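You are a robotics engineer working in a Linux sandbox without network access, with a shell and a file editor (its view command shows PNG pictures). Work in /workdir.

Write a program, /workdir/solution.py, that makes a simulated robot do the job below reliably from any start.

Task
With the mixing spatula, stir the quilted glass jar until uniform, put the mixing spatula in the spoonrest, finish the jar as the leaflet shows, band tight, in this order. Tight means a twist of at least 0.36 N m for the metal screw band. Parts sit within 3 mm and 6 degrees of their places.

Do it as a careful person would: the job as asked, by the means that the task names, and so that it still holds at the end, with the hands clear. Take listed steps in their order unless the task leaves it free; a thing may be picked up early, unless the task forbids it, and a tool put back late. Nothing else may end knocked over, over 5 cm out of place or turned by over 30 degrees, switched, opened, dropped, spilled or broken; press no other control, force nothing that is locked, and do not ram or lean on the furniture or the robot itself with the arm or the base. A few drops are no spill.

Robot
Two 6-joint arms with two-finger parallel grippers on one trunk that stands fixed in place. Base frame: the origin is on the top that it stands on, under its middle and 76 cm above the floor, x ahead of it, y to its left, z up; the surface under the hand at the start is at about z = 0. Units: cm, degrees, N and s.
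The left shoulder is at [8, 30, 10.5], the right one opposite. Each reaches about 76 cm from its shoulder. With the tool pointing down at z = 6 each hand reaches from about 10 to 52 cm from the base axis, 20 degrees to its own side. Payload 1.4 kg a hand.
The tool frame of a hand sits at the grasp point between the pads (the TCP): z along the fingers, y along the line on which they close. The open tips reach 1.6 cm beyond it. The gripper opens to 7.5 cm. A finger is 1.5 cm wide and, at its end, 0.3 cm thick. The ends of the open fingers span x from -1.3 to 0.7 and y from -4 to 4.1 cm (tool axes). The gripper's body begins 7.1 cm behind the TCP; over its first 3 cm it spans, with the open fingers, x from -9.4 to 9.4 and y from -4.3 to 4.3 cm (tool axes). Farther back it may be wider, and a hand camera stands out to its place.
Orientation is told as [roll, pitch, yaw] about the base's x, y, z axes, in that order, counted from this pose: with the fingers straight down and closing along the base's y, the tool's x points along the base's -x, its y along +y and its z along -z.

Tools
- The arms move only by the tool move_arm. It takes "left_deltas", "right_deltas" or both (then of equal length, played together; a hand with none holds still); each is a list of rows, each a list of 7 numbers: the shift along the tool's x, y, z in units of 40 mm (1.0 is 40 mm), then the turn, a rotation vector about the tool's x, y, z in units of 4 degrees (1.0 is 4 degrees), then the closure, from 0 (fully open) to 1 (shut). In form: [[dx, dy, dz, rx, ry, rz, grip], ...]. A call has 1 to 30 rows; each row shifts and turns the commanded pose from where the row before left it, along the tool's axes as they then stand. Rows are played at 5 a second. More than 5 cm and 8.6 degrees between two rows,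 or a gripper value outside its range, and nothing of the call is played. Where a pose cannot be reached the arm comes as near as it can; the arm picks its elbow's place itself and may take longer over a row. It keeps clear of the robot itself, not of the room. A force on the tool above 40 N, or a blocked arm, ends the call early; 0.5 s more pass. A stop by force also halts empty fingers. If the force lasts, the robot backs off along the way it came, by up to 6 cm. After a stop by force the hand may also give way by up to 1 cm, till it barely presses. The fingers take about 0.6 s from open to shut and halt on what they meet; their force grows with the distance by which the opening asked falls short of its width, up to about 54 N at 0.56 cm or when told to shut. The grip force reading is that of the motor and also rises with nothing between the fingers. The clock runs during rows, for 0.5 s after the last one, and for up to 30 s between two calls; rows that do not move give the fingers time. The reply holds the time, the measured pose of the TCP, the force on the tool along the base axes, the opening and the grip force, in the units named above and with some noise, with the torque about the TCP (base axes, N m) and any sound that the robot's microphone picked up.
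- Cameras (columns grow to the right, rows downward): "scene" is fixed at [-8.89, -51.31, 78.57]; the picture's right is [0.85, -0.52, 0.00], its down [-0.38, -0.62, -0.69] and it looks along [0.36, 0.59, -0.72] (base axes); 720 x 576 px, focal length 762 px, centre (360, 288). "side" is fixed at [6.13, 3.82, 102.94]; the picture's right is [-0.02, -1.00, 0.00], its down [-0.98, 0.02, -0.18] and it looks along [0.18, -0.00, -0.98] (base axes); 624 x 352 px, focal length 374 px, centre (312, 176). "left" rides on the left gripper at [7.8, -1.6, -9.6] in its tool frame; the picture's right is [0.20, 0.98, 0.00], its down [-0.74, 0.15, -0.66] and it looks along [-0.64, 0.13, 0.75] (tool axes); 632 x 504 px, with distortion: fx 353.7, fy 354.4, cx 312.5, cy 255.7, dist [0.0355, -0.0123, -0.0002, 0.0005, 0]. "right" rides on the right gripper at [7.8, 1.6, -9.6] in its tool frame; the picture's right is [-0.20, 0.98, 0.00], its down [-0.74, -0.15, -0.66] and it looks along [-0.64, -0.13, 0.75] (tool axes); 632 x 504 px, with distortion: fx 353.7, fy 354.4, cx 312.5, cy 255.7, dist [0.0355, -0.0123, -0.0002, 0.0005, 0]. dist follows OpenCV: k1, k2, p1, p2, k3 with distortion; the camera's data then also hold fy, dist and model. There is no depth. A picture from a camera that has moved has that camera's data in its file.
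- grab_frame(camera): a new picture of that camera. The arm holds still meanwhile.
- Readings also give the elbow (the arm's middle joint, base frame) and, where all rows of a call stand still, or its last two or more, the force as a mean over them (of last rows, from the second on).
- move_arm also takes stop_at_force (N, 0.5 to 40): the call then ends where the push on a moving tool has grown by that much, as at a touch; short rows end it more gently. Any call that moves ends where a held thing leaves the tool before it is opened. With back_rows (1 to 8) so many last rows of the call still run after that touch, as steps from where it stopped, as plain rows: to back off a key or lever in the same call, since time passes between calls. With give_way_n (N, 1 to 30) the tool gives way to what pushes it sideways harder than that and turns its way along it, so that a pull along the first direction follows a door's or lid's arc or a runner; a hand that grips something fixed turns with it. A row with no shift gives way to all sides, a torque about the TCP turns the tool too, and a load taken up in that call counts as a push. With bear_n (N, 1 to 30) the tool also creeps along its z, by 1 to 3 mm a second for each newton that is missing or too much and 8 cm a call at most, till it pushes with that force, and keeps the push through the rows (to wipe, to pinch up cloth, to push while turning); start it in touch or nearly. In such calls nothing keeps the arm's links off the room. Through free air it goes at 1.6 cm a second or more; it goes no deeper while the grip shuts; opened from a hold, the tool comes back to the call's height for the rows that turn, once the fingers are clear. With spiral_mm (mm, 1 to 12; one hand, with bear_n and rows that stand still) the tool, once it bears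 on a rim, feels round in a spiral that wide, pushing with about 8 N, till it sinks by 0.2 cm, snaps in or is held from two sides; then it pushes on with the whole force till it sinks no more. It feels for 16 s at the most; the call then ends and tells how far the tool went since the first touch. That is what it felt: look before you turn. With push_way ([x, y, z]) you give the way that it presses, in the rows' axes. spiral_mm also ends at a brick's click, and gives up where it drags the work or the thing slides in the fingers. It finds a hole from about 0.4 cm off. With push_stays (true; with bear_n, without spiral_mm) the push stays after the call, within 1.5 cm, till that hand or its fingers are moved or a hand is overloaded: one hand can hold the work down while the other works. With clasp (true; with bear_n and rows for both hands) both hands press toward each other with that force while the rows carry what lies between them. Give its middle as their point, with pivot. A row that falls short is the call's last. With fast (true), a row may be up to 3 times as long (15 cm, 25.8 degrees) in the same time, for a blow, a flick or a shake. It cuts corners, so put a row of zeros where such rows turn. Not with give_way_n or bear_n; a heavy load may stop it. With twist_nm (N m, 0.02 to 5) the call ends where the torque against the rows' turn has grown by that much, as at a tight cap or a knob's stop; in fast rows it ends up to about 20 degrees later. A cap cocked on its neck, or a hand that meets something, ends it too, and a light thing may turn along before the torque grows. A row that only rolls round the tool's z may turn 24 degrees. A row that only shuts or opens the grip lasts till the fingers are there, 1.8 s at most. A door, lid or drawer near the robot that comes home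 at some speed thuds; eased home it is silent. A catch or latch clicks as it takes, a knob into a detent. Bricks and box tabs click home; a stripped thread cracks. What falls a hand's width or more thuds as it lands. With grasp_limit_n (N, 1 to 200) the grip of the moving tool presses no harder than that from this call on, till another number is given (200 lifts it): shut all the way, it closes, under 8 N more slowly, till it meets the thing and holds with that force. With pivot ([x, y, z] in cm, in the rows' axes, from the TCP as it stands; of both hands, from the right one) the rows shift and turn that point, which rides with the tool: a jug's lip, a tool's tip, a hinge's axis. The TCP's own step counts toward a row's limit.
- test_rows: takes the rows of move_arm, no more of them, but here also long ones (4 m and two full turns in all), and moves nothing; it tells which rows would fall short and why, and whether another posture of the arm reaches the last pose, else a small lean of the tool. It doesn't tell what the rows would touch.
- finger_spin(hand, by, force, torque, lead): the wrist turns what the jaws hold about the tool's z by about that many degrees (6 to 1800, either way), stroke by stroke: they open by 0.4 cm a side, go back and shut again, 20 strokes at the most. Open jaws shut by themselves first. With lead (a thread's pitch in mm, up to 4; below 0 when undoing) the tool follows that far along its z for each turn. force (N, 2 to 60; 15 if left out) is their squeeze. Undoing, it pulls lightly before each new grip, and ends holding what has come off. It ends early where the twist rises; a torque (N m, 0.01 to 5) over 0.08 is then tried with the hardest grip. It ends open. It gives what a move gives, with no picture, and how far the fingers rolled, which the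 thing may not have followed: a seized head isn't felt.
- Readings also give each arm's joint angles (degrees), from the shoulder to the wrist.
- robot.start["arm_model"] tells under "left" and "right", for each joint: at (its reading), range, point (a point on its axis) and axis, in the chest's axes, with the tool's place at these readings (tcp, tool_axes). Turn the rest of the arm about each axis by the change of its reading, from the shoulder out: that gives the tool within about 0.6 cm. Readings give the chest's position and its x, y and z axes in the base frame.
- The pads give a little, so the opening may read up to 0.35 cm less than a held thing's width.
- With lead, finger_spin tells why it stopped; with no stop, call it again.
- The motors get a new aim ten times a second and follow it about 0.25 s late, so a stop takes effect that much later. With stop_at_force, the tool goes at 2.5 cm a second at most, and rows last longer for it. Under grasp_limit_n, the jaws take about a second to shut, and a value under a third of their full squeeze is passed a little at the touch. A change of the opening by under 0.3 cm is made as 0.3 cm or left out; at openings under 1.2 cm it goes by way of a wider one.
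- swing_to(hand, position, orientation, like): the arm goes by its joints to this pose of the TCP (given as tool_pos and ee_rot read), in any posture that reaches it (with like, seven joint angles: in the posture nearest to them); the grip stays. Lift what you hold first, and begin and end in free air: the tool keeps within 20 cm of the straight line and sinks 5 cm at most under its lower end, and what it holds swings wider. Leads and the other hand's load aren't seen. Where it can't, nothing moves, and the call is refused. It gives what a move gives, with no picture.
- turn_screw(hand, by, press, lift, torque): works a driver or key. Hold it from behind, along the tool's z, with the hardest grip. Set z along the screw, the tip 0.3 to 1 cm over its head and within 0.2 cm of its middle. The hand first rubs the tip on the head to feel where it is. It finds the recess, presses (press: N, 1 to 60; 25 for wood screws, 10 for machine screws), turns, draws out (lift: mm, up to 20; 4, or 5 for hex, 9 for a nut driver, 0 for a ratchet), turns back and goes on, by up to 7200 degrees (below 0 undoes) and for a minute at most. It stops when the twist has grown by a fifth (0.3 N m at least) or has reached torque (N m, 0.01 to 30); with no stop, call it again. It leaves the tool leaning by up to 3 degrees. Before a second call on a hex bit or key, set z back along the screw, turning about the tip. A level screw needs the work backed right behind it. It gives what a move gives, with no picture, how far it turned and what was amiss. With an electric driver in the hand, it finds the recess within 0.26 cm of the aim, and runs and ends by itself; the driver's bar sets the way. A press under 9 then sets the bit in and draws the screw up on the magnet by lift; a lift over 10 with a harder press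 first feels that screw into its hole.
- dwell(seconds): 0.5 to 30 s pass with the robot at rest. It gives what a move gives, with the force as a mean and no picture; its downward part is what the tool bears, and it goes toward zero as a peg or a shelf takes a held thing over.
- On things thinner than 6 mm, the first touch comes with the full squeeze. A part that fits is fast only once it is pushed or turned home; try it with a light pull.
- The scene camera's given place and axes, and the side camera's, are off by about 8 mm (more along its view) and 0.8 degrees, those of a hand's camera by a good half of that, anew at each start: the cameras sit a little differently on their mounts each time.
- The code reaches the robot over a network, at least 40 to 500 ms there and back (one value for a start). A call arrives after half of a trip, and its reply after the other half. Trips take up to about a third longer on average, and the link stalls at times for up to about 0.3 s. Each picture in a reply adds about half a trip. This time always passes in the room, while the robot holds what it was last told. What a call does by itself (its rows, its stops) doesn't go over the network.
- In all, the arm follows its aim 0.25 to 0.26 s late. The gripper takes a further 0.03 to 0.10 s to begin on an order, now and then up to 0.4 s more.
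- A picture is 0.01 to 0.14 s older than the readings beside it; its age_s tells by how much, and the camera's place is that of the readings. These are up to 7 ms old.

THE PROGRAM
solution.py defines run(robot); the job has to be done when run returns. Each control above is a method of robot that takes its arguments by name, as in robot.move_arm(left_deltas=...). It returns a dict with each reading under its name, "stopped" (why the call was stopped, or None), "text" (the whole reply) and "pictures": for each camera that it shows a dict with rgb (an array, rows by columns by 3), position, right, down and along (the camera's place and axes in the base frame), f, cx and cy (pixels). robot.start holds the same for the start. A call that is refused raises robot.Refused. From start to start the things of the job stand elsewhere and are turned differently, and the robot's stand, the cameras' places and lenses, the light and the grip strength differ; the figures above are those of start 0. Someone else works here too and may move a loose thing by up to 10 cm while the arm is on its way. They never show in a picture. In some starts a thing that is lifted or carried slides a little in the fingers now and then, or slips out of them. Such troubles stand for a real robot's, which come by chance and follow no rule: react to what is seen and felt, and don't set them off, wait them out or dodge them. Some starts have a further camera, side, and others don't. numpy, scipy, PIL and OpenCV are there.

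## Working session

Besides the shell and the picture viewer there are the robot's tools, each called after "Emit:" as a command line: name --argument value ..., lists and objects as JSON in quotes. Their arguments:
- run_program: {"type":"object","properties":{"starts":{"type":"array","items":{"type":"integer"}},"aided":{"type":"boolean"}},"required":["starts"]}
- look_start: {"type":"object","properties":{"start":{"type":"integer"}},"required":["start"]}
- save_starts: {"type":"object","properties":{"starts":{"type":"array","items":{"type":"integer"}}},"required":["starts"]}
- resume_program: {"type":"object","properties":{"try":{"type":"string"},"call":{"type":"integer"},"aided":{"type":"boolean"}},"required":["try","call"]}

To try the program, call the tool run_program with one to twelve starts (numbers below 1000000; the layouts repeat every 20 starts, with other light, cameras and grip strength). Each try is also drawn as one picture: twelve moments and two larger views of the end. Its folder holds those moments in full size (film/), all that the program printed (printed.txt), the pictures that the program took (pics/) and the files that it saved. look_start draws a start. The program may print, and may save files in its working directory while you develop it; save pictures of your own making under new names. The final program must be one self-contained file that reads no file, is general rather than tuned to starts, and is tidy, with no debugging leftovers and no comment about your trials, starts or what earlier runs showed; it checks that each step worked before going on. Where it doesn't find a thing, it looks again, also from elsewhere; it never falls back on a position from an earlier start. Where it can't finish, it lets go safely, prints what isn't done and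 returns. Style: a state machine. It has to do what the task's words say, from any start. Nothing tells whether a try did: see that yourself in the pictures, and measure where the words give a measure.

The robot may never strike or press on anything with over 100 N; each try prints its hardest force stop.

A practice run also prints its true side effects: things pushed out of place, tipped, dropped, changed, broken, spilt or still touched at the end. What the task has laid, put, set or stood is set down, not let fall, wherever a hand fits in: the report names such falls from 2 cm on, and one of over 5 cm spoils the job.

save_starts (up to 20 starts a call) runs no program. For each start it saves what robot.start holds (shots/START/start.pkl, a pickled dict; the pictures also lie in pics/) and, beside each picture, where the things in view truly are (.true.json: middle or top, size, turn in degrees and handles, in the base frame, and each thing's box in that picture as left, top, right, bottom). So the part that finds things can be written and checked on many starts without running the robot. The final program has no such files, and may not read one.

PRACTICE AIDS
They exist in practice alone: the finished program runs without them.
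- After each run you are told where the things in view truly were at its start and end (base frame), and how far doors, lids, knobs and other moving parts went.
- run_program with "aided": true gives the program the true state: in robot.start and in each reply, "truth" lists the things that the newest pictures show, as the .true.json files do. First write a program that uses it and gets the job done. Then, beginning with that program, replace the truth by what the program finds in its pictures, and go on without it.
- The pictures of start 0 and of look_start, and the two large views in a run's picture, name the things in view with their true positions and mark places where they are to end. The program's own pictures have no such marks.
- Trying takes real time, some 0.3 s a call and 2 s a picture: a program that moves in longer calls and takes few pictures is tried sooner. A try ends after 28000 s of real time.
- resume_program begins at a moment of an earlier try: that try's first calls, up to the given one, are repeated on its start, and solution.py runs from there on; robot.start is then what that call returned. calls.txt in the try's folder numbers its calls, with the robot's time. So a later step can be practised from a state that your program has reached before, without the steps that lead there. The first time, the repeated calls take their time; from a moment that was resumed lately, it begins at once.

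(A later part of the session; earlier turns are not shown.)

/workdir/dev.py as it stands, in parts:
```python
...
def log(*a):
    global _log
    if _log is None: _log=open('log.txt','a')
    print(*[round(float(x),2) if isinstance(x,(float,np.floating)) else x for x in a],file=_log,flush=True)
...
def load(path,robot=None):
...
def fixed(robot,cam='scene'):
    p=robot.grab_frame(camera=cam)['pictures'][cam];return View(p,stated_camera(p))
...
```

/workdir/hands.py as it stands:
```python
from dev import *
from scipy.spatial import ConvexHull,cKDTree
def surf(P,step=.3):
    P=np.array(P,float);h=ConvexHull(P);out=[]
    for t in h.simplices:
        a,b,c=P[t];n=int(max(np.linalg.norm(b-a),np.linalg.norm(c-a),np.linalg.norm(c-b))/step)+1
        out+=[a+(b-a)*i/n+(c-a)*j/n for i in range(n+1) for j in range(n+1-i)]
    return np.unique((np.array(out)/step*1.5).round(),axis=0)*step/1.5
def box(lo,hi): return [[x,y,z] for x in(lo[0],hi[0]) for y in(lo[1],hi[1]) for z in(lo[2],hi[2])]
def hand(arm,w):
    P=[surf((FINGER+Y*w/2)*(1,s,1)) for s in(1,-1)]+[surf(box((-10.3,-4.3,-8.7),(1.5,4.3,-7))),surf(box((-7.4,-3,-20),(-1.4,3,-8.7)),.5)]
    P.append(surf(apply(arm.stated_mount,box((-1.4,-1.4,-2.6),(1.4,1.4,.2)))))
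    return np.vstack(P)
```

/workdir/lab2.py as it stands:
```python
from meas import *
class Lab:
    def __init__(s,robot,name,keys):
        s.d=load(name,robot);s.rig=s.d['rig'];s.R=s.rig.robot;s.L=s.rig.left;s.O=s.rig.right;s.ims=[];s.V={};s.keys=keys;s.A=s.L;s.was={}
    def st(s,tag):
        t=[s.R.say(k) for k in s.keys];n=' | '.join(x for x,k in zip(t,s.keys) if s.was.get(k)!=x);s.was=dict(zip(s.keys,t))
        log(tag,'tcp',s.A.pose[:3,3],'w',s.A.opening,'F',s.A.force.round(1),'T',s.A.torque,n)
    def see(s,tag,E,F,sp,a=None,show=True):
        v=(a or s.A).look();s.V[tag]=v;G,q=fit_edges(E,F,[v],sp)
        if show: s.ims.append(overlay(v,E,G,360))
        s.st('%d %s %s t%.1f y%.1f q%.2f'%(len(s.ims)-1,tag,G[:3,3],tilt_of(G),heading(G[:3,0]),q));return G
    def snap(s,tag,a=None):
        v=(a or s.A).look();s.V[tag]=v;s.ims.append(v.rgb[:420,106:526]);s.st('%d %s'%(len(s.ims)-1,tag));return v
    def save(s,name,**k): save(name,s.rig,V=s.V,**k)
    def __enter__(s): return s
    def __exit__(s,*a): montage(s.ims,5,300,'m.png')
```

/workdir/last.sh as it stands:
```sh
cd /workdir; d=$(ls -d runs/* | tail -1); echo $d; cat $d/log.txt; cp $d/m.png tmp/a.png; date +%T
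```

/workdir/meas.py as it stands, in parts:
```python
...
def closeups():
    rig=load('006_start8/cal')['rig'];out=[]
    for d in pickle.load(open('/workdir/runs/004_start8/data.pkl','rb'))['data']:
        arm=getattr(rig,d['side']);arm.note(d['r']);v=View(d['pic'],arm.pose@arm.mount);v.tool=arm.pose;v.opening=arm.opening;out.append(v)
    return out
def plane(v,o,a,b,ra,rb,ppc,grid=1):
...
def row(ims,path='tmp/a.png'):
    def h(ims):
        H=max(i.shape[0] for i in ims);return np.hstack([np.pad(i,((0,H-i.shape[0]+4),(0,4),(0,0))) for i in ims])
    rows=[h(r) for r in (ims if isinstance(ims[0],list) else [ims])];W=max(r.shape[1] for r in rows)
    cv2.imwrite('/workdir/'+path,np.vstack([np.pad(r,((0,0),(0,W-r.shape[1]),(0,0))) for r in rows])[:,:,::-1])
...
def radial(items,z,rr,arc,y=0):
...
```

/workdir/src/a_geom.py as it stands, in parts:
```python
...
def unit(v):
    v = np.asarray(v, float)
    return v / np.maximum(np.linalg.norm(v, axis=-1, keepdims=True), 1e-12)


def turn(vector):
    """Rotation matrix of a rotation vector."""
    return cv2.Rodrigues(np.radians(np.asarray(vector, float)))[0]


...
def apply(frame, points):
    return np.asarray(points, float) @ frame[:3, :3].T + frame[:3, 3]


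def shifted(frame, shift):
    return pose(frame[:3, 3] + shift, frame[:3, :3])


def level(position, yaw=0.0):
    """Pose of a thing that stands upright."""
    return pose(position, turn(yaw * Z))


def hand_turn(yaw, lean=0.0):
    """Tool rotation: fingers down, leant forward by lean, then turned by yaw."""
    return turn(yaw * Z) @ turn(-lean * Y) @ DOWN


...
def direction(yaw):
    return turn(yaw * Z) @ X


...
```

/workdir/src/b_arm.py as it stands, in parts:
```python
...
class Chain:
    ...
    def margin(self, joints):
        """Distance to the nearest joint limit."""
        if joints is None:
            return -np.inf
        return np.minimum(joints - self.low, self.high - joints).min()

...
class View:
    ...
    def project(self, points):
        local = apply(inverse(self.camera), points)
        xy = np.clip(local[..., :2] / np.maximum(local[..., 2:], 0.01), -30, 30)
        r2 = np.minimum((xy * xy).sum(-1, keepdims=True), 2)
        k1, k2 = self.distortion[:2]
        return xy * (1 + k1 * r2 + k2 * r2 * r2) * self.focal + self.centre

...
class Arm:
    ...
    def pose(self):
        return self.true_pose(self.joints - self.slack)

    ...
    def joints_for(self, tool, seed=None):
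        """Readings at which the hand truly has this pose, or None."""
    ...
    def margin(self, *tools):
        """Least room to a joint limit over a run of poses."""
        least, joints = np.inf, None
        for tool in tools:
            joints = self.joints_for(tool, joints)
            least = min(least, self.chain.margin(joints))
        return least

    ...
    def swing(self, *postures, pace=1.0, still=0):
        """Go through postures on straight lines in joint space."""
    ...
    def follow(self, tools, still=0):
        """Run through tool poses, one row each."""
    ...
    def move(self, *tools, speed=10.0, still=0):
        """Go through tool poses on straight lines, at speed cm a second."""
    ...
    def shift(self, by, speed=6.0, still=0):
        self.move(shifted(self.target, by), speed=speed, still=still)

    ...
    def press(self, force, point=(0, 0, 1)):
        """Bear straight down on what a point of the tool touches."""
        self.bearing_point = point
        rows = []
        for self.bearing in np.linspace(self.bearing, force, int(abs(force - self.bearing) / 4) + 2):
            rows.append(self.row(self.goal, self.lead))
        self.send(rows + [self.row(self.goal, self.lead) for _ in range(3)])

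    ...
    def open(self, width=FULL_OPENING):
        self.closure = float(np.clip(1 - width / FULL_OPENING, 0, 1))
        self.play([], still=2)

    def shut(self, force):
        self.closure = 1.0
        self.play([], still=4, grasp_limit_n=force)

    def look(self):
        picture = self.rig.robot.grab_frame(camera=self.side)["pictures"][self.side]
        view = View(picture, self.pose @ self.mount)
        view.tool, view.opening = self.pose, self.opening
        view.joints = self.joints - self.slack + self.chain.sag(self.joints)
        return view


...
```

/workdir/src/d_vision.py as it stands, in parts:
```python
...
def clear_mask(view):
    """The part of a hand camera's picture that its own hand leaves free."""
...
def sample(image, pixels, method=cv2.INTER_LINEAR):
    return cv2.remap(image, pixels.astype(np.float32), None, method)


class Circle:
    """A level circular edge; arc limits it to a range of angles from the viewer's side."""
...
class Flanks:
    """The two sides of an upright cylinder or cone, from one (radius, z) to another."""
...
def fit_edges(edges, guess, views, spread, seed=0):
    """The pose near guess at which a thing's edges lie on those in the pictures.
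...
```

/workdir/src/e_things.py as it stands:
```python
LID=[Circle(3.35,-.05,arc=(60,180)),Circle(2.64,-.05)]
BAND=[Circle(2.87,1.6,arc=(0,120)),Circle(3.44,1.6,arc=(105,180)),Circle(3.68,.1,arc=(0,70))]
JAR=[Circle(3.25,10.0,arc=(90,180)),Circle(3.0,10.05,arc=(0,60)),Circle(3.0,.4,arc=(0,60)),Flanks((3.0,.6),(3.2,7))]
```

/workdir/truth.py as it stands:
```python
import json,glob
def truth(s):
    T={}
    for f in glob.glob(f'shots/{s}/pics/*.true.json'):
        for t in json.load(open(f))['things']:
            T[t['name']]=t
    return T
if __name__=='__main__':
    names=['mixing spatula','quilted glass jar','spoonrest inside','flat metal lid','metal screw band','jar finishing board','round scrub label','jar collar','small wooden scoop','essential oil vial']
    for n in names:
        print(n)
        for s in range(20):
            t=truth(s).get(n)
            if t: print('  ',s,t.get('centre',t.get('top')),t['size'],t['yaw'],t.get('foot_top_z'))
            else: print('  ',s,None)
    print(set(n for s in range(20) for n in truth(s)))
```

View /workdir/runs/029_start8/film.png

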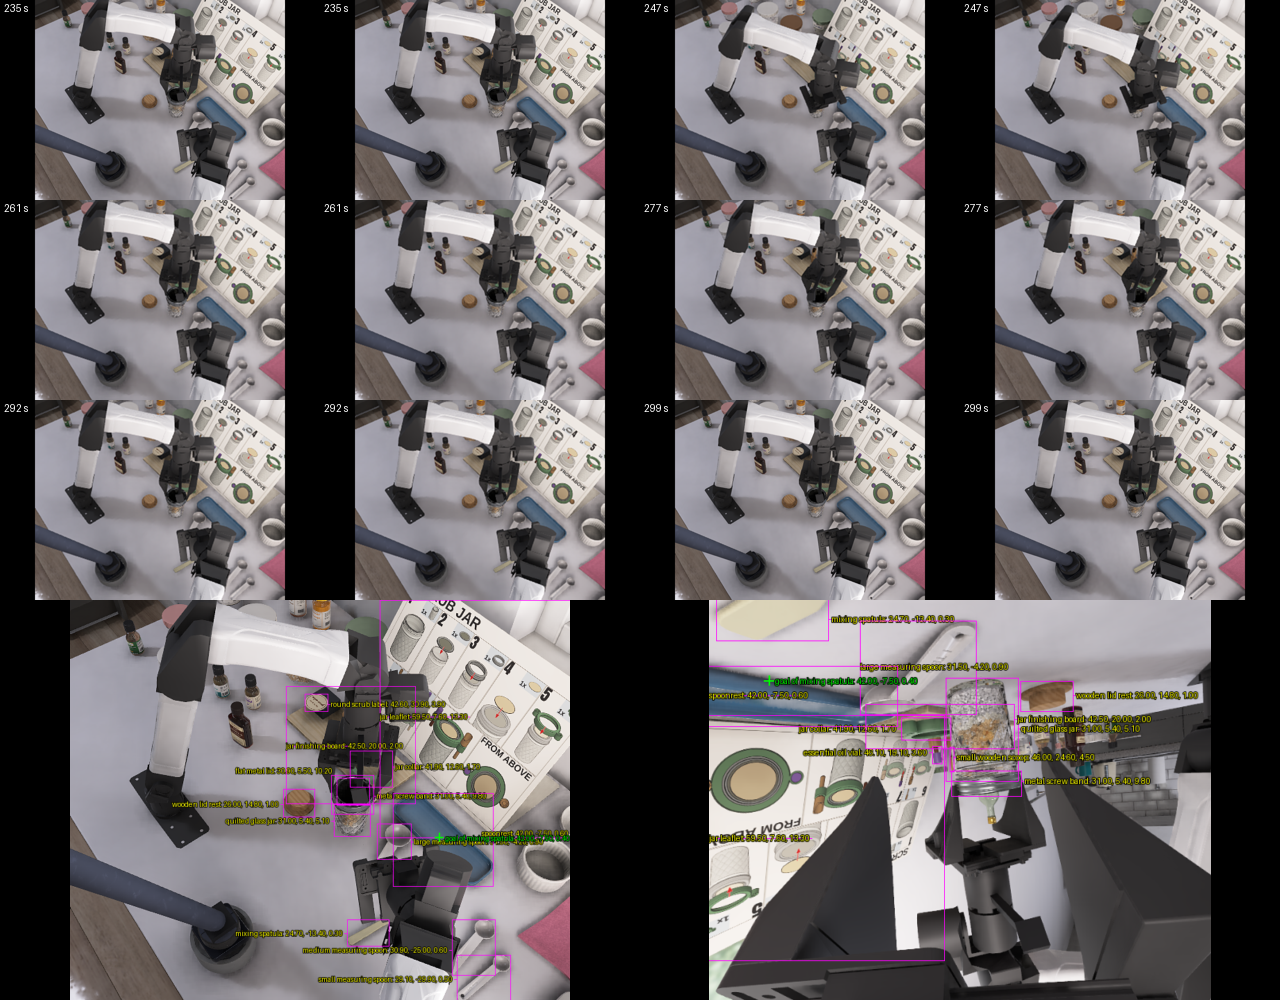

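```bash
cd /workdir && cat > solution.py <<'EOF'
import sys; sys.path.insert(0,'/workdir')
from lab2 import *
def run(robot):
    with Lab(robot,'028_start8/third',('quilted','band')) as b:
        L,R=b.L,b.O;hold=b.d['hold'];pt=hold[:3,3]
        L.press(0,pt);band=level(apply(L.pose,pt));L.open();L.shift(3*Z,speed=4)
        def side(c,yaw,back): return pose(c+1.0*Z-back*direction(yaw),hand_turn(yaw,68))@pose((0,0,-.8))
        L.move(shifted(side(band[:3,3],-50,6),3*Z),side(band[:3,3],-50,6),speed=10)
        rot=hand_turn(-60,-48);d=direction(120)
        def body(c,back,up=0): return pose(np.r_[c[:2],5.4+up]-(1.3+back)*d,rot)
        q=R.joints_for(body(band[:3,3],4,5),np.array([31,26,72,79,25,93.]))
        R.shift(8*Z-4*direction(65),speed=10);R.swing(q-[15,0,0,0,0,0],q);R.move(body(band[:3,3],4,1),still=1)
        E=BAND+[Flanks((3.0,-8.4),(3.2,-2))]
        cr=b.see('right',E,band,[.4,.4,.3,0,0,0],R)[:3,3]
        R.move(body(cr,4),body(cr,0),speed=4);R.shut(54);b.A=R;b.snap('held',R);b.A=L
        L.move(side(band[:3,3],-20,5),still=1)
        cl=b.see('left',E,band,[.4,.4,.3,0,0,0],L)[:3,3]
        b.save('twohand',cl=cl,cr=cr)
        L.move(side(cl,-20,3),side(cl,-20,0),speed=3);L.shut(54);b.snap('gripped',R);b.ims.append(fixed(b.R).rgb[60:480,200:620])
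        for yaw in(-40,-55,-62,-69,-76,-83,-90,-97,-104):
            L.move(side(cl,yaw,0),speed=4,still=3);v=R.look();b.st('yaw %d'%yaw);log('   lagL',L.joints-L.goal-L.lead,'lagR',R.joints-R.goal-R.lead,'TR',R.torque,'FR',R.force)
            if yaw in(-62,-83,-104): b.ims.append(v.rgb[:420,106:526])
        b.ims.append(fixed(b.R).rgb[60:480,200:620])
EOF
python dry.py
```

```text
saved twohand call 177
dry ok 51 s
```

Emit:
resume_program --try "028_start8" --call 163 --aided true

```text
start 8: the program ran to its end; ended at 343 s after 37 calls; force stops 0; side effects: scrub jar is still touched; scrub jar/cap is still touched; picture: runs/030_start8/film.png
truly, at the start (base frame, cm): mixing spatula middle [24.7, -13.4, 0.3], turned -8.0 degrees; quilted glass jar middle [31.1, 5.1, 5.1], turned -90.0 degrees; spoonrest inside top [42.0, -7.5, 0.4], turned -90.0 degrees; flat metal lid middle [26.0, 14.8, 2.1], turned -86.0 degrees; round scrub label middle [42.6, 30.9, 3.9], turned -88.0 degrees; jar collar middle [41.9, 12.6, 1.7], turned -88.0 degrees; small wooden scoop middle [46.0, 24.6, 4.5], turned -88.0 degrees; essential oil vial middle [46.1, 19.1, 3.6], turned -88.0 degrees; metal screw band middle [28.5, 24.9, 0.8], turned -60.0 degrees; jar finishing board middle [42.5, 20.0, 2.0], turned -88.0 degrees; lid middle [33.5, 41.5, 7.5], turned -80.0 degrees; vanilla cap middle [26.0, 34.5, 9.8], turned -78.0 degrees; medium measuring spoon middle [30.9, -25.0, 0.6], turned 7.0 degrees; small measuring spoon middle [29.1, -29.9, 0.5], turned -2.0 degrees; lavender oil bottle middle [33.5, 41.5, 4.0], turned -80.0 degrees; vanilla extract bottle middle [26.0, 34.5, 5.1], turned -78.0 degrees
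truly, at the end (base frame, cm): mixing spatula middle [24.7, -13.4, 0.3], turned -8.0 degrees; quilted glass jar middle [31.2, 5.8, 5.2], turned -163.0 degrees; spoonrest inside top [42.0, -7.5, 0.4], turned -90.0 degrees; flat metal lid middle [31.4, 5.9, 10.3], turned -162.0 degrees; round scrub label middle [42.6, 30.9, 3.9], turned -88.0 degrees; jar collar middle [41.9, 12.6, 1.7], turned -88.0 degrees; small wooden scoop middle [46.0, 24.6, 4.5], turned -88.0 degrees; essential oil vial middle [46.1, 19.1, 3.6], turned -88.0 degrees; metal screw band middle [31.4, 5.9, 9.8], turned -75.0 degrees; large measuring spoon middle [31.5, -4.2, 0.9], turned 20.0 degrees; wooden lid rest middle [26.0, 14.8, 1.0], turned -86.0 degrees; spoonrest middle [42.0, -7.5, 0.6], turned -90.0 degrees; jar finishing board middle [42.5, 20.0, 2.0], turned -88.0 degrees; jar leaflet middle [59.5, 7.6, 13.3], turned -90.0 degrees; vanilla cap middle [26.0, 34.5, 9.8], turned -78.0 degrees; vanilla extract bottle middle [26.0, 34.5, 5.1], turned -78.0 degrees
saved twohand call 177
```

```bash
cd /workdir && bash last.sh
```

```text
runs/030_start8
0 right [30.56  5.21  8.77] t0.0 y0.0 q0.56 tcp [26.34 10.54  9.92] w 7.51 F [ 0.6 -0.4  0. ] T [0.03 0.01 0.04] quilted [31.0, 5.4, 5.1] y-157.0 t0 | band [31.0, 5.4, 9.8] y-3.0 t0
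1 held tcp [31.06  4.13  5.2 ] w 6.12 F [1.5 0.3 0. ] T [0.01 0.03 0.03] quilted [30.9, 5.4, 5.1] y-157.0 t0 | band [30.9, 5.4, 9.8] y-3.0 t0
2 left [30.89  5.32  9.09] t0.0 y0.0 q0.53 tcp [25.2   7.37  9.85] w 7.51 F [0.2 0.8 0. ] T [-0.03  0.02  0.  ] 
saved twohand call 177
3 gripped tcp [30.06  5.5  10.03] w 7.22 F [-3.   0.6  0.2] T [-0.04  0.04  0.07] band [30.9, 5.4, 9.8] y1.0 t0
yaw -40 tcp [30.08  5.79 10.01] w 7.22 F [ 0.7 -2.6 -0.3] T [-0.02  0.02  0.06] quilted [30.8, 5.5, 5.1] y-157.0 t0 | band [30.8, 5.5, 9.8] y-19.0 t0
   lagL [ 0.31  0.76 -0.13  0.64 -0.11  0.57] lagR [-0.12  0.75 -0.05  0.01  0.12  0.21] TR [-0.01  0.04 -0.07] FR [ 1.56  1.   -0.27]
yaw -55 tcp [30.17  5.91  9.99] w 7.22 F [-1.8 -0.5  0.3] T [-0.08 -0.1   0.04] band [30.8, 5.5, 9.8] y-34.0 t0
   lagL [ 0.32 -0.4   0.76 -0.28 -0.11  0.62] lagR [-0.07  0.77 -0.09  0.05  0.14  0.36] TR [ 0.02  0.09 -0.02] FR [1.55 1.47 0.18]
yaw -62 tcp [30.27  5.97  9.98] w 7.22 F [-2.1 -0.4 -0. ] T [0.02 0.01 0.04] band [30.8, 5.5, 9.7] y-41.0 t0
   lagL [ 0.42 -0.35  0.98 -0.75  0.14  0.81] lagR [-0.07  0.69  0.04 -0.12  0.15  0.52] TR [-0.02  0.01 -0.08] FR [1.39 0.83 0.  ]
yaw -69 tcp [30.32  5.98  9.99] w 7.22 F [-2.6 -1.   0.1] T [-0.04 -0.05  0.21] band [30.9, 5.6, 9.7] y-48.0 t0
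   lagL [ 0.39 -0.37  0.92 -0.64  0.18  0.92] lagR [-0.07  0.75  0.   -0.07  0.06  0.59] TR [-0.02  0.08 -0.13] FR [ 0.79  0.98 -0.13]
yaw -76 tcp [30.51  6.11  9.98] w 7.22 F [-2.6 -1.6  0.2] T [ 0.08 -0.02  0.29] quilted [30.9, 5.6, 5.1] y-158.0 t1 | band [30.9, 5.6, 9.7] y-54.0 t1
   lagL [ 0.57 -0.63  1.28 -1.21  1.05  1.91] lagR [-0.04  0.68  0.05 -0.14  0.1   1.13] TR [-0.11  0.05 -0.25] FR [0.85 1.66 0.3 ]
yaw -83 tcp [30.66  6.15 10.03] w 7.22 F [-2.7 -2.3  0.1] T [-0.05 -0.03  0.42] quilted [31.0, 5.6, 5.1] y-158.0 t1 | band [31.1, 5.7, 9.8] y-61.0 t1
   lagL [ 0.32 -0.31  0.44  0.13  0.96  1.69] lagR [-0.04  0.72 -0.02 -0.18  0.06  1.9 ] TR [-0.06  0.08 -0.41] FR [0.28 2.21 0.15]
yaw -90 tcp [30.86  6.19 10.03] w 7.22 F [-2.6 -2.3  0.1] T [0.   0.01 0.5 ] band [31.1, 5.7, 9.7] y-67.0 t1
   lagL [ 0.49 -0.49  0.66 -0.51  1.53  2.39] lagR [-0.05  0.71 -0.04 -0.19  0.07  2.12] TR [-0.08  0.09 -0.5 ] FR [0.61 1.92 0.18]
yaw -97 tcp [30.97  6.28 10.05] w 7.18 F [-2.4 -1.8  0. ] T [-0.04  0.07  0.59] quilted [31.1, 5.7, 5.1] y-159.0 t2 | band [31.2, 5.8, 9.8] y-71.0 t2
   lagL [ 0.18 -0.76  0.9  -1.02  1.67  3.22] lagR [-0.04  0.6   0.11 -0.39  0.03  3.09] TR [-0.06  0.04 -0.6 ] FR [ 0.38  2.   -0.31]
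yaw -104 tcp [31.14  6.47 10.06] w 7.16 F [-1.9 -2.3  0.1] T [0.01 0.09 0.94] quilted [31.2, 5.8, 5.2] y-163.0 t3 | band [31.4, 5.9, 9.8] y-75.0 t3
   lagL [-0.19 -0.82  0.86 -1.07  1.57  3.85] lagR [-0.12  0.65 -0.01 -0.32  0.04  3.41] TR [-0.03 -0.03 -0.97] FR [0.51 2.37 0.21]
19:46:01
```

View /workdir/tmp/a.png

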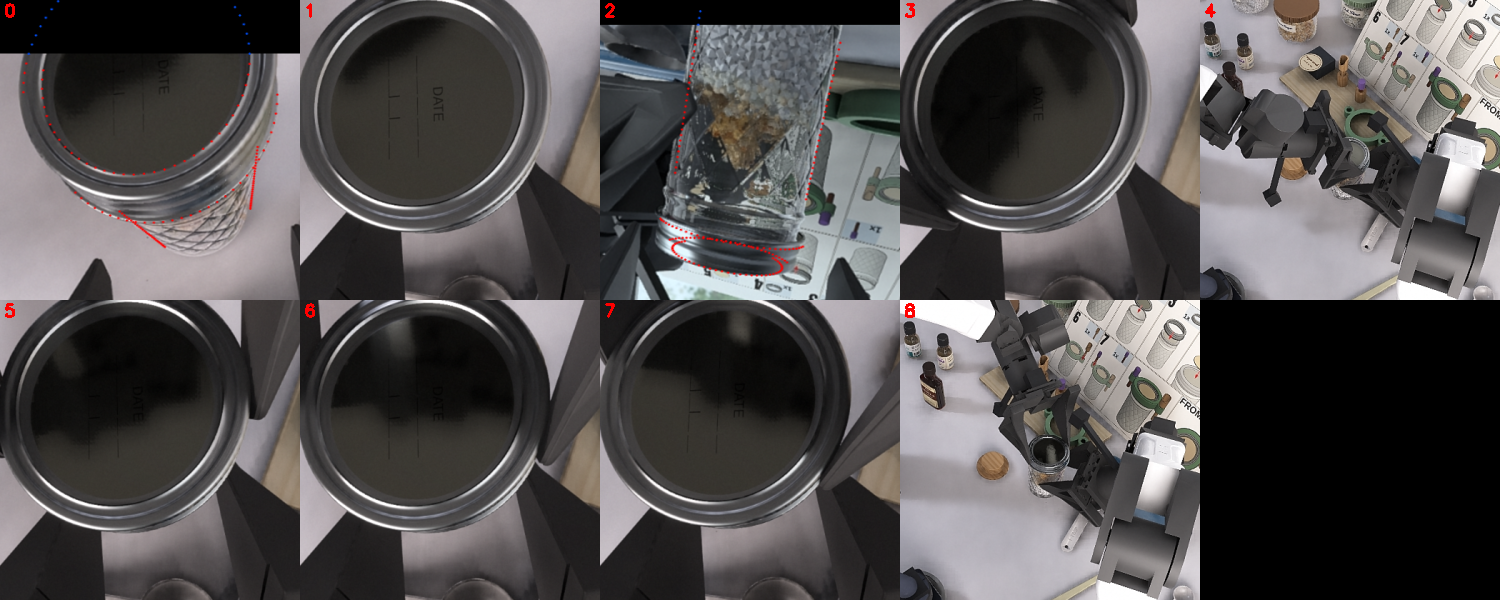

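```bash
cd /workdir && cp solution.py tmp/twohand.py
python - <<'EOF'
from truth import truth
t=truth(8)
for k,v in (t.items() if isinstance(t,dict) else [(x['name'],x) for x in t]):
    if any(w in k for w in('label','collar','scoop','vial','spoonrest','spatula','flat','band','quilt','large')): print(k,{a:b for a,b in v.items() if a not in('name','box')})
from meas import *
C=closeups();d=load('006_start8/cal');print(d.keys())
V=d['views'] if isinstance(d['views'],list) else sum(d['views'].values(),[])
best=max(V,key=lambda v:sample(clear_mask(v),v.project(np.array([[[48.8+.58*z,y,z] for y in range(-11,27,3)] for z in range(1,20,3)])),0).sum())
s=pickle.load(open('shots/8/start.pkl','rb'))
row([[plane(best,(48.8,0,0),-Y,unit([.58,0,1]),(-27,12),(0,27),22,0),C[19].rgb[:420,60:560]],[C[21].rgb[:420,60:560],C[17].rgb[:420,60:560],C[20].rgb[:420,60:460]]])
EOF
```

```text
mixing spatula {'centre': [24.7, -13.4, 0.3], 'size': [17.5, 2.1, 0.5], 'yaw': -8.0, 'tilt': 0, 'foot_top_z': [0.0, 0.5]}
quilted glass jar {'centre': [31.1, 5.1, 5.1], 'size': [6.6, 6.6, 10.1], 'yaw': -90.0, 'tilt': 0, 'foot_top_z': [0.0, 10.1]}
spoonrest inside {'top': [42.0, -7.5, 0.4], 'size': [20.0, 6.0], 'yaw': -90.0}
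flat metal lid {'centre': [26.0, 14.8, 2.1], 'size': [6.8, 6.8, 0.2], 'yaw': -86.0, 'tilt': 0, 'foot_top_z': [2.0, 2.2]}
round scrub label {'centre': [42.6, 30.9, 3.9], 'size': [4.8, 4.8, 0.0], 'yaw': -88.0, 'tilt': 0, 'foot_top_z': [3.9, 4.0]}
jar collar {'centre': [41.9, 12.6, 1.7], 'size': [11.6, 8.1, 1.5], 'yaw': -88.0, 'tilt': 0, 'foot_top_z': [0.9, 2.4]}
small wooden scoop {'centre': [46.0, 24.6, 4.5], 'size': [1.8, 1.8, 7.2], 'yaw': -88.0, 'tilt': 0, 'foot_top_z': [0.9, 8.1]}
essential oil vial {'centre': [46.1, 19.1, 3.6], 'size': [1.4, 1.4, 5.4], 'yaw': -88.0, 'tilt': 0, 'foot_top_z': [0.9, 6.3]}
metal screw band {'centre': [28.5, 24.9, 0.8], 'size': [7.3, 7.3, 1.6], 'yaw': -60.0, 'tilt': 0, 'foot_top_z': [0.0, 1.6]}
dict_keys(['rig', 'n', 'truth', 'views'])
```

View /workdir/tmp/a.png

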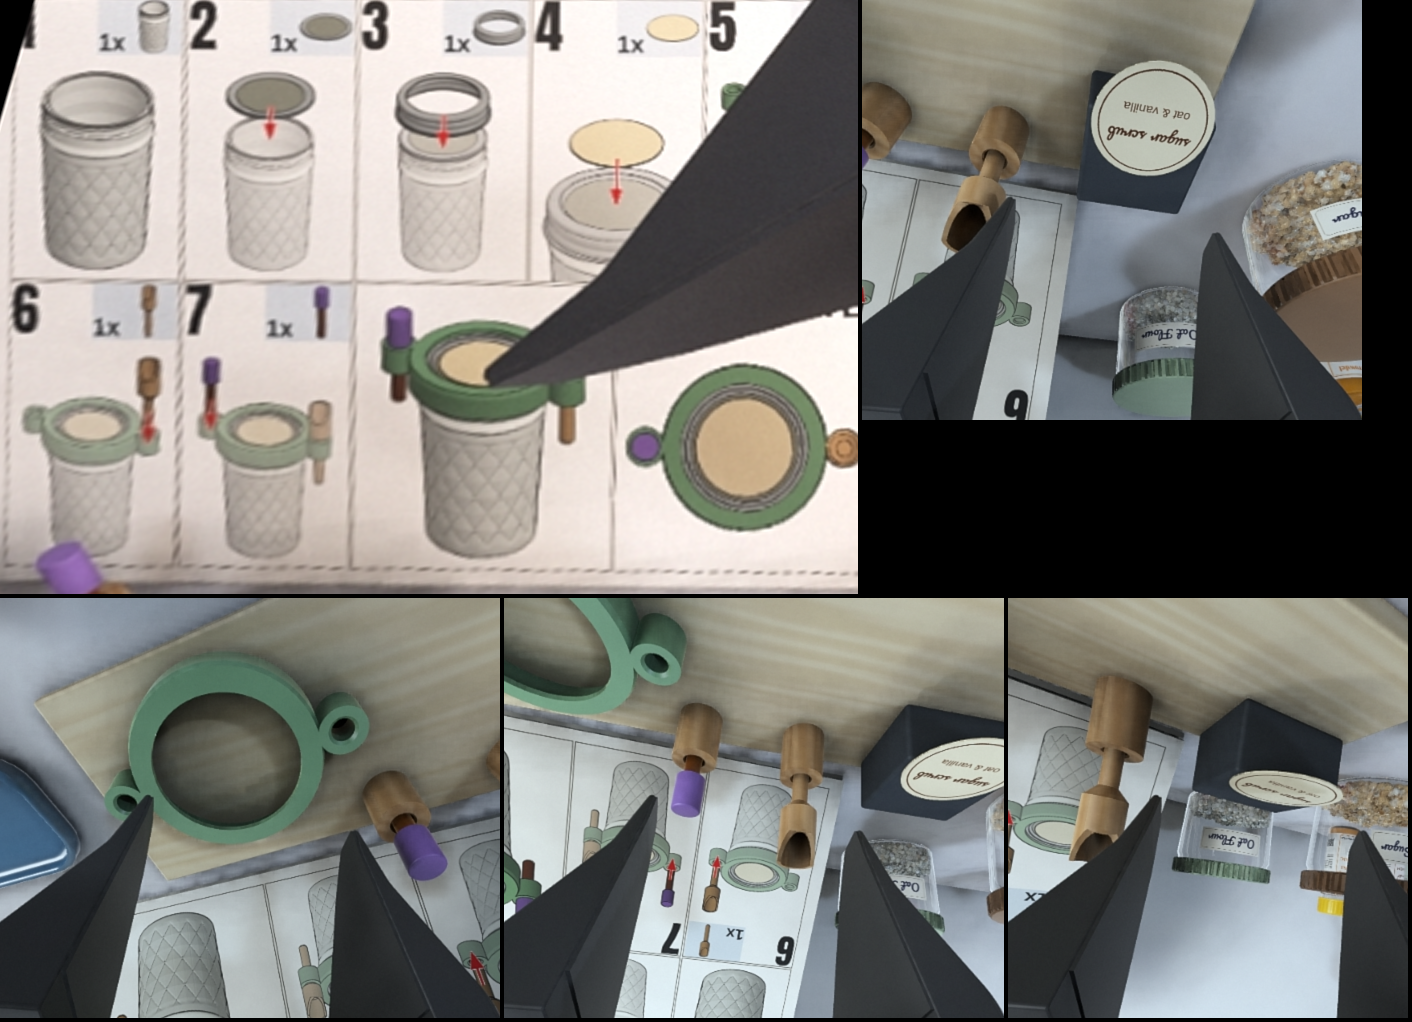

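```bash
cd /workdir && cat >> hands.py <<'EOF'
from truth import truth
def world(s,skip=()):
    t=truth(s);t=t if isinstance(t,dict) else {x['name']:x for x in t}
    g=lambda k:np.array([v for n,v in t.items() if k in n][0]['centre'])
    C=dict(van=(26,34.5,2.1,10.5),lav=(33.5,41.5,1.7,8.2),b=(30,48.5,1.7,8),tub=(48.5,43.5,4.5,8),jar=(31.1,5.1,3.7,10.6),scoop=(*g('scoop')[:2],1.1,8.1),vial=(*g('vial')[:2],1.1,6.3),collar=(*g('collar')[:2],4.5,2.4),ped=(*g('flat')[:2],2.7,2),label=(*(g('label')[:2]+(1.8,0)),3,4),pole=(0,0,3,80),spoon=(35.5,-2.7,2.2,1.8),ram=(51.5,-23,4.5,5))
    def dist(P):
        o={}
        for k,(x,y,r,h) in C.items():
            if k in skip: continue
            a=np.hypot(P[:,0]-x,P[:,1]-y)-r;b=P[:,2]-h;o[k]=np.where((a<0)&(b<0),np.maximum(a,b),np.hypot(np.maximum(a,0),np.maximum(b,0))).min()
        o['table']=(P[:,2]-.9*((P[:,0]>37)&(P[:,1]>5)&(P[:,1]<34))).min()
        m=(P[:,1]>-12)&(P[:,1]<27)&(P[:,2]<27);o['leaf']=((48.8+.58*P[m,2]-P[m,0])*.865).min() if m.any() else 99
        k=min(o,key=o.get);return '%s %.1f'%(k,o[k])
    return g,dist
EOF
cat > t.py <<'EOF'
from hands import *
rig=load('028_start8/third')['rig'];L,R=rig.left,rig.right
H=hand(L,2.4);g,dist=world(8,('label',))
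for roll in(90,-90):
  for pitch in(12,20,28):
    for yaw in(-20,0,20,30,40,50,60):
        rot=hand_turn(yaw,90-pitch)@turn(roll*Z);tip=g('label')+[-1.3,.6*np.sin(np.radians(yaw)),0]
        T=pose(tip,rot)@pose((0,0,-1.5));T2=T@pose((0,0,-3));seed=np.array([0,0,130,-20,90,roll*1.])
        q=L.joints_for(T,seed);print(roll,pitch,yaw,'camL' if rot[2,1]>0 else 'camR',None if q is None else q.round(),int(max(-99,L.chain.margin(q))),int(max(-99,L.chain.margin(L.joints_for(T2,seed)))),dist(apply(T,H)),dist(apply(T2,H)))
for roll in(90,-90):
  for pitch in(20,45):
    print(roll,pitch,[(y,int(max(-99,L.chain.margin(L.joints_for(pose(np.array([31,5,12.])-2*direction(y),hand_turn(y,90-pitch)@turn(roll*Z)),np.array([45,0,130,-20,90,roll*1.])))))) for y in range(40,-101,-20)])
EOF
python t.py
```

```text
90 12 -20 camL [ -9.  25. 176. -98.  61. -96.] -9 -11 van -2.0 van -2.0
90 12 0 camL [ 11.  25. 174. -99. 100. -87.] -10 -15 table 1.0 van 0.3
90 12 20 camL [ 24.  23. 165. -82. 133. -78.] 6 5 van -2.0 van -2.0
90 12 30 camL [ 27.  22. 158. -69. 145. -72.] 17 14 van -2.0 van -0.1
90 12 40 camL [ 28.  23. 149. -52. 155. -62.] 22 17 collar -0.2 collar -0.2
90 12 50 camL [ 28.  24. 137. -25. 163. -43.] 14 11 collar -0.7 jar -1.0
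90 12 60 camL [ 27.  31. 119.  21. 167.  -9.] 10 10 vial -0.9 collar -0.4
90 20 -20 camL [  -8.    2.  173.  -64.   63. -100.] 2 -1 van -2.0 van -2.0
90 20 0 camL [ 10.   5. 172. -67. 100. -86.] 3 -1 lav 0.7 van 0.3
90 20 20 camL [ 22.   9. 162. -55. 129. -72.] 13 10 van -2.1 van -2.1
90 20 30 camL [ 25.  11. 154. -43. 141. -63.] 20 19 van -2.0 van -0.4
90 20 40 camL [ 27.  14. 145. -27. 150. -50.] 28 24 van 0.4 collar 1.3
90 20 50 camL [ 27.  19. 133.  -3. 156. -32.] 21 19 collar 0.4 jar -0.6
90 20 60 camL [ 26.  27. 117.  27. 159.  -9.] 18 18 vial -0.8 jar 0.1
90 28 -20 camL [  -7.  -10.  167.  -38.   66. -103.] 7 5 van -1.8 van -1.8
90 28 0 camL [ 10.  -7. 166. -42.  98. -85.] 8 5 lav 0.4 van 0.4
90 28 20 camL [ 21.   0. 156. -32. 125. -67.] 18 16 van -2.1 van -2.1
90 28 30 camL [ 23.   5. 149. -22. 135. -57.] 26 25 van -2.0 van -0.8
90 28 40 camL [ 25.  10. 140.  -8. 143. -44.] 34 32 van -0.0 van 1.7
90 28 50 camL [ 25.  16. 128.  10. 148. -28.] 29 27 vial 1.1 jar 2.0
90 28 60 camL [ 24.  24. 115.  31. 151. -10.] 26 26 vial -0.6 vial 1.9
-90 12 -20 camR [-29.  22. 163. -78.  42.  77.] 9 8 lav -1.6 lav -1.6
-90 12 0 camR [-17.  25. 173. -97.  73.  87.] -8 -12 van -1.9 van -1.9
-90 12 20 camR [  2.  25. 176. -99. 112.  95.] -11 -15 van -1.0 van -2.1
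-90 12 30 camR [ 12.  22. 174. -91. 131. 101.] -2 -3 van -1.5 van -2.0
-90 12 40 camR [ 19.  18. 169. -75. 147. 110.] 6 1 van -0.2 van -0.1
-90 12 50 camR [ 24.  14. 160. -46. 160. 127.] -9 -28 table 0.5 table 1.5
-90 12 60 camR [ 27.  17. 142.   8. 167. 168.] -50 -43 table 0.5 table 1.1
-90 20 -20 camR [-28.   9. 160. -52.  46.  70.] 15 12 lav -1.6 lav -1.6
-90 20 0 camR [-17.   5. 171. -66.  74.  85.] 4 0 van -1.8 van -1.8
-90 20 20 camR [  1.   3. 173. -66. 110.  98.] 1 -2 van -1.0 van -2.1
-90 20 30 camR [ 10.   2. 171. -58. 127. 107.] 4 1 van -1.7 van -2.0
-90 20 40 camR [ 17.   2. 165. -44. 142. 119.] 0 -8 van -0.2 van -0.2
-90 20 50 camR [ 22.   4. 155. -19. 153. 138.] -20 -34 van 1.2 van 2.0
-90 20 60 camR [ 25.  12. 140.  16. 159. 168.] -50 -55 table 1.4 table 2.5
-90 28 -20 camR [-26.   2. 154. -30.  50.  65.] 20 18 lav -1.6 lav -1.2
-90 28 0 camR [-16.  -6. 165. -41.  76.  83.] 9 6 van -1.9 van -1.9
-90 28 20 camR [  0. -10. 168. -39. 108. 100.] 7 4 van -1.0 van -2.1
-90 28 30 camR [  8.  -9. 165. -33. 123. 111.] 7 3 van -1.6 van -2.0
-90 28 40 camR [ 15.  -6. 159. -21. 136. 125.] -6 -13 van -0.2 van -0.2
-90 28 50 camR [ 20.  -1. 151.  -3. 146. 143.] -25 -35 van 1.2 van 1.8
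-90 28 60 camR [ 23.   7. 139.  21. 151. 167.] -48 -61 table 1.5 table 2.9
90 20 [(40, -22), (20, 18), (0, 22), (-20, 25), (-40, 13), (-60, 10), (-80, 2), (-100, -44)]
90 45 [(40, 0), (20, 23), (0, 45), (-20, 47), (-40, 37), (-60, 18), (-80, -8), (-100, -41)]
-90 20 [(40, -14), (20, -45), (0, -15), (-20, 12), (-40, 10), (-60, 18), (-80, 28), (-100, 17)]
-90 45 [(40, -35), (20, -58), (0, -24), (-20, 5), (-40, 30), (-60, 41), (-80, 50), (-100, 34)]
```

```bash
cd /workdir && cat > t.py <<'EOF'
from meas import *
C=closeups();LAB=[Circle(2.4,0)]
F,q=fit_edges(LAB,level([42.4,30.8,3.9]),[C[19]],[.6,.6,.4,0,0,0]);print(F[:3,3],q,radial([(C[19],F)],0,(1.8,2.7),(0,180)))
from hands import *
rig=load('028_start8/third')['rig'];L,R=rig.left,rig.right
for psi in(110,120,130):
  for pitch in(0,10,20,30):
    rot=hand_turn(psi-180,pitch-90);ray=rot@R.mount[:3,:3]@unit([0,-.3,1]);cam=np.array([31,5,10.5])-18*ray;T=pose(cam-rot@R.mount[:3,3],rot);q=R.joints_for(T,np.array([31,26,72,79,25,93.]))
    print(psi,pitch,T[:3,3],cam,None if q is None else q.round(),R.chain.margin(q),world(8)[1](apply(T,hand(R,7.5))))
EOF
python t.py
```

```text
[42.35 30.65  3.79] 0.9757665784541825 2.06(88) 2.14(89) 2.40(89)
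110 0 [33.46 -1.66 10.47] [38.01 -9.85 17.86] [ 21.  42. 132. -86.  -1. 177.] -59.02270232894165 table 0.1
110 10 [33.43 -1.57 11.7 ] [37.49 -8.42 20.59] [ 20.  30. 111.  35.   8.  89.] 6.043304575488424 table 2.7
110 20 [33.32 -1.27 12.9 ] [36.82 -6.56 23.01] [ 21.  25. 108.  43.  18.  90.] 16.06323419949037 jar 3.1
110 30 [33.14 -0.78 14.02] [36.01 -4.33 25.05] [ 23.  21. 104.  49.  28.  92.] 25.778198877680083 jar 3.4
120 0 [34.58 -1.13 10.47] [40.49 -8.41 17.86] [ 21.  67.  71. 130.   7.  -3.] -42.11769487576706 table 0.1
120 10 [34.53 -1.04 11.7 ] [39.72 -7.09 20.59] [21. 50. 81. 90. 12. 44.] -1.7343439660420046 table 2.7
120 20 [34.37 -0.77 12.9 ] [38.73 -5.37 23.01] [21. 40. 85. 76. 20. 63.] 12.186428025605764 jar 3.1
120 30 [34.11 -0.32 14.02] [37.55 -3.32 25.05] [23. 34. 85. 72. 29. 73.] 16.09828091390054 jar 3.4
130 0 [35.59 -0.42 10.47] [42.67 -6.56 17.86] [ 23.  78.  48. 142.  16.  -3.] -54.28446575260364 table 0.1
130 10 [35.53 -0.34 11.7 ] [41.69 -5.39 20.59] [ 22.  65.  55. 118.  19.  26.] -30.25852595228605 table 2.7
130 20 [35.32 -0.1  12.9 ] [40.42 -3.87 23.01] [ 23.  55.  60. 102.  24.  45.] -14.368402448371285 jar 3.1
130 30 [34.99  0.3  14.02] [38.9  -2.06 25.05] [24. 47. 62. 94. 32. 57.] -5.741376709842072 jar 3.3
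```

```bash
cd /workdir && cat >> src/e_things.py <<'EOF'
LABEL=[Circle(2.4,0),Circle(2.15,0),Circle(2.05,0)]
EOF
cat > solution.py <<'EOF'
import sys; sys.path.insert(0,'/workdir')
from lab2 import *
def run(robot):
    with Lab(robot,'030_start8/twohand',('quilted','band','label')) as b:
        L,R=b.L,b.O;cl=b.d['cl']
        def side(c,yaw,back): return pose(c+1.0*Z-back*direction(yaw),hand_turn(yaw,68))@pose((0,0,-.8))
        def scene(): b.ims.append(fixed(b.R).rgb[20:400,150:530])
        L.move(side(cl,-20,3),side(cl,-20,0),speed=3);L.shut(54)
        L.move(*[side(cl,y,0) for y in(-40,-60,-75,-92)],speed=4,still=3);b.st('tight')
        L.move(side(cl,-82,0),speed=4);L.open();L.move(side(cl,-82,5),speed=5);R.open();R.shift(-5*direction(120)+1*Z);b.st('free')
        rot=hand_turn(-70,-70);ray=rot@R.mount[:3,:3]@unit([0,-.3,1]);R.move(shifted(R.target,4*Z),pose(cl+1.5*Z-20*ray-rot@R.mount[:3,3],rot),still=1)
        band=b.see('band',BAND,level(cl),[.4,.4,.3,0,0,0],R)
        lab=level([42.35,30.65,3.8]);rot=hand_turn(47,60)@turn(90*Z)
        def P(lab): return pose(lab[:3,3]+[-1.35,.45,0],rot)@pose((0,0,-1.5))
        T=shifted(P(lab),9*Z-2*direction(47));q=L.joints_for(T,np.array([25,16,128,10,148,-28.]))
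        L.shift(8*Z,speed=10);L.swing(q,still=1);scene()
        lab=b.see('label',LABEL,lab,[.4,.4,.3,0,0,0])
        L.open(2.4);L.move(shifted(P(lab),4*Z-2.5*direction(47)),still=1)
        lab=b.see('label2',LABEL,lab,[.4,.4,.3,0,0,0])
        b.save('prelabel',band=band,lab=lab)
        L.move(shifted(P(lab),-3*direction(47)),speed=4);b.snap('pre');L.move(P(lab),speed=3);b.snap('in');scene()
        L.closure=1.;L.follow([shifted(L.target,k*.3*Z) for k in range(1,6)],still=2);b.snap('shut')
        L.shift(4*Z);b.snap('up');scene()
        b.save('labelheld',band=band,lab=lab)
EOF
python dry.py
```

```text
saved prelabel call 194
saved labelheld call 204
dry ok 39 s
```

Emit:
resume_program --try "030_start8" --call 177 --aided true

```text
start 8: the program ran to its end; ended at 358 s after 27 calls; force stops 0; side effects: jar label is still touched; picture: runs/031_start8/film.png
truly, at the start (base frame, cm): mixing spatula middle [24.7, -13.4, 0.3], turned -8.0 degrees; quilted glass jar middle [31.1, 5.1, 5.1], turned -90.0 degrees; spoonrest inside top [42.0, -7.5, 0.4], turned -90.0 degrees; flat metal lid middle [26.0, 14.8, 2.1], turned -86.0 degrees; round scrub label middle [42.6, 30.9, 3.9], turned -88.0 degrees; jar collar middle [41.9, 12.6, 1.7], turned -88.0 degrees; small wooden scoop middle [46.0, 24.6, 4.5], turned -88.0 degrees; essential oil vial middle [46.1, 19.1, 3.6], turned -88.0 degrees; metal screw band middle [28.5, 24.9, 0.8], turned -60.0 degrees; jar finishing board middle [42.5, 20.0, 2.0], turned -88.0 degrees; lid middle [33.5, 41.5, 7.5], turned -80.0 degrees; vanilla cap middle [26.0, 34.5, 9.8], turned -78.0 degrees; medium measuring spoon middle [30.9, -25.0, 0.6], turned 7.0 degrees; small measuring spoon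 middle [29.1, -29.9, 0.5], turned -2.0 degrees; lavender oil bottle middle [33.5, 41.5, 4.0], turned -80.0 degrees; vanilla extract bottle middle [26.0, 34.5, 5.1], turned -78.0 degrees
truly, at the end (base frame, cm): mixing spatula middle [24.7, -13.4, 0.3], turned -8.0 degrees; quilted glass jar middle [30.7, 5.5, 5.1], turned -157.0 degrees; spoonrest inside top [42.0, -7.5, 0.4], turned -90.0 degrees; flat metal lid middle [30.7, 5.4, 10.2], turned -156.0 degrees; round scrub label middle [42.2, 31.3, 9.7], turned -85.0 degrees; jar collar middle [42.0, 12.7, 1.7], turned -88.0 degrees; small wooden scoop middle [46.2, 24.8, 4.5], turned -87.0 degrees; essential oil vial middle [46.5, 19.3, 3.6], turned -84.0 degrees; metal screw band middle [30.7, 5.5, 9.7], turned -64.0 degrees; jar finishing board middle [42.9, 20.1, 2.0], turned -87.0 degrees; lid middle [33.5, 41.5, 7.5], turned -80.0 degrees; large measuring spoon middle [31.5, -4.2, 0.9], turned 20.0 degrees; lavender oil bottle middle [33.5, 41.5, 4.0], turned -80.0 degrees; vanilla cap middle [26.0, 34.5, 9.8], turned -78.0 degrees; brown sugar tub lid middle [48.5, 43.5, 7.2], turned -76.0 degrees; vanilla extract bottle middle [26.0, 34.5, 5.1], turned -78.0 degrees
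saved prelabel call 194
saved labelheld call 204
```

```bash
cd /workdir && bash last.sh
```

```text
runs/031_start8
tight tcp [30.92  6.23  9.96] w 7.22 F [-2.  -2.8 -0. ] T [0.02 0.01 0.56] quilted [31.1, 5.6, 5.1] y-158.0 t1 | band [31.2, 5.7, 9.7] y-69.0 t1 | label [42.6, 30.9, 3.9] y-88.0 t0
free tcp [30.12 11.05 10.49] w 7.51 F [-0.1 -1.1 -0.4] T [ 0.03 -0.02  0.01] quilted [30.7, 5.5, 5.1] y-157.0 t0 | band [30.7, 5.5, 9.7] y-64.0 t0
0 band [30.39  5.27  8.83] t0.0 y0.0 q0.77 tcp [30.14 11.05 10.5 ] w 7.51 F [ 0.4 -0.4 -1.4] T [ 0.01 -0.04  0.03] 
2 label [42.34 30.62  3.82] t0.0 y0.0 q0.88 tcp [38.6  28.67 13.33] w 7.51 F [-0.2  1.3 -0.7] T [-0.01  0.04 -0.02] 
3 label2 [42.33 30.53  3.72] t0.0 y0.0 q0.78 tcp [38.35 28.19  8.37] w 2.39 F [ 0.6 -0.1  1.3] T [-0.01  0.05 -0.01] 
saved prelabel call 194
4 pre tcp [38.02 27.79  4.34] w 2.39 F [0.1 0.4 0.8] T [0.02 0.03 0.02] 
5 in tcp [39.96 30.02  4.42] w 2.39 F [-0.6  0.   0.6] T [ 0.05 -0.01  0.05] 
7 shut tcp [40.06 30.07  5.96] w 0.04 F [-0.1 -0.  -1. ] T [ 0.04 -0.04 -0.01] label [42.2, 31.3, 5.8] y-85.0 t49
8 up tcp [40.04 30.13  9.92] w 0.04 F [ 0.1  0.9 -0.8] T [ 0.01 -0.02 -0.01] label [42.2, 31.3, 9.7] y-85.0 t48
saved labelheld call 204
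19:52:50
```

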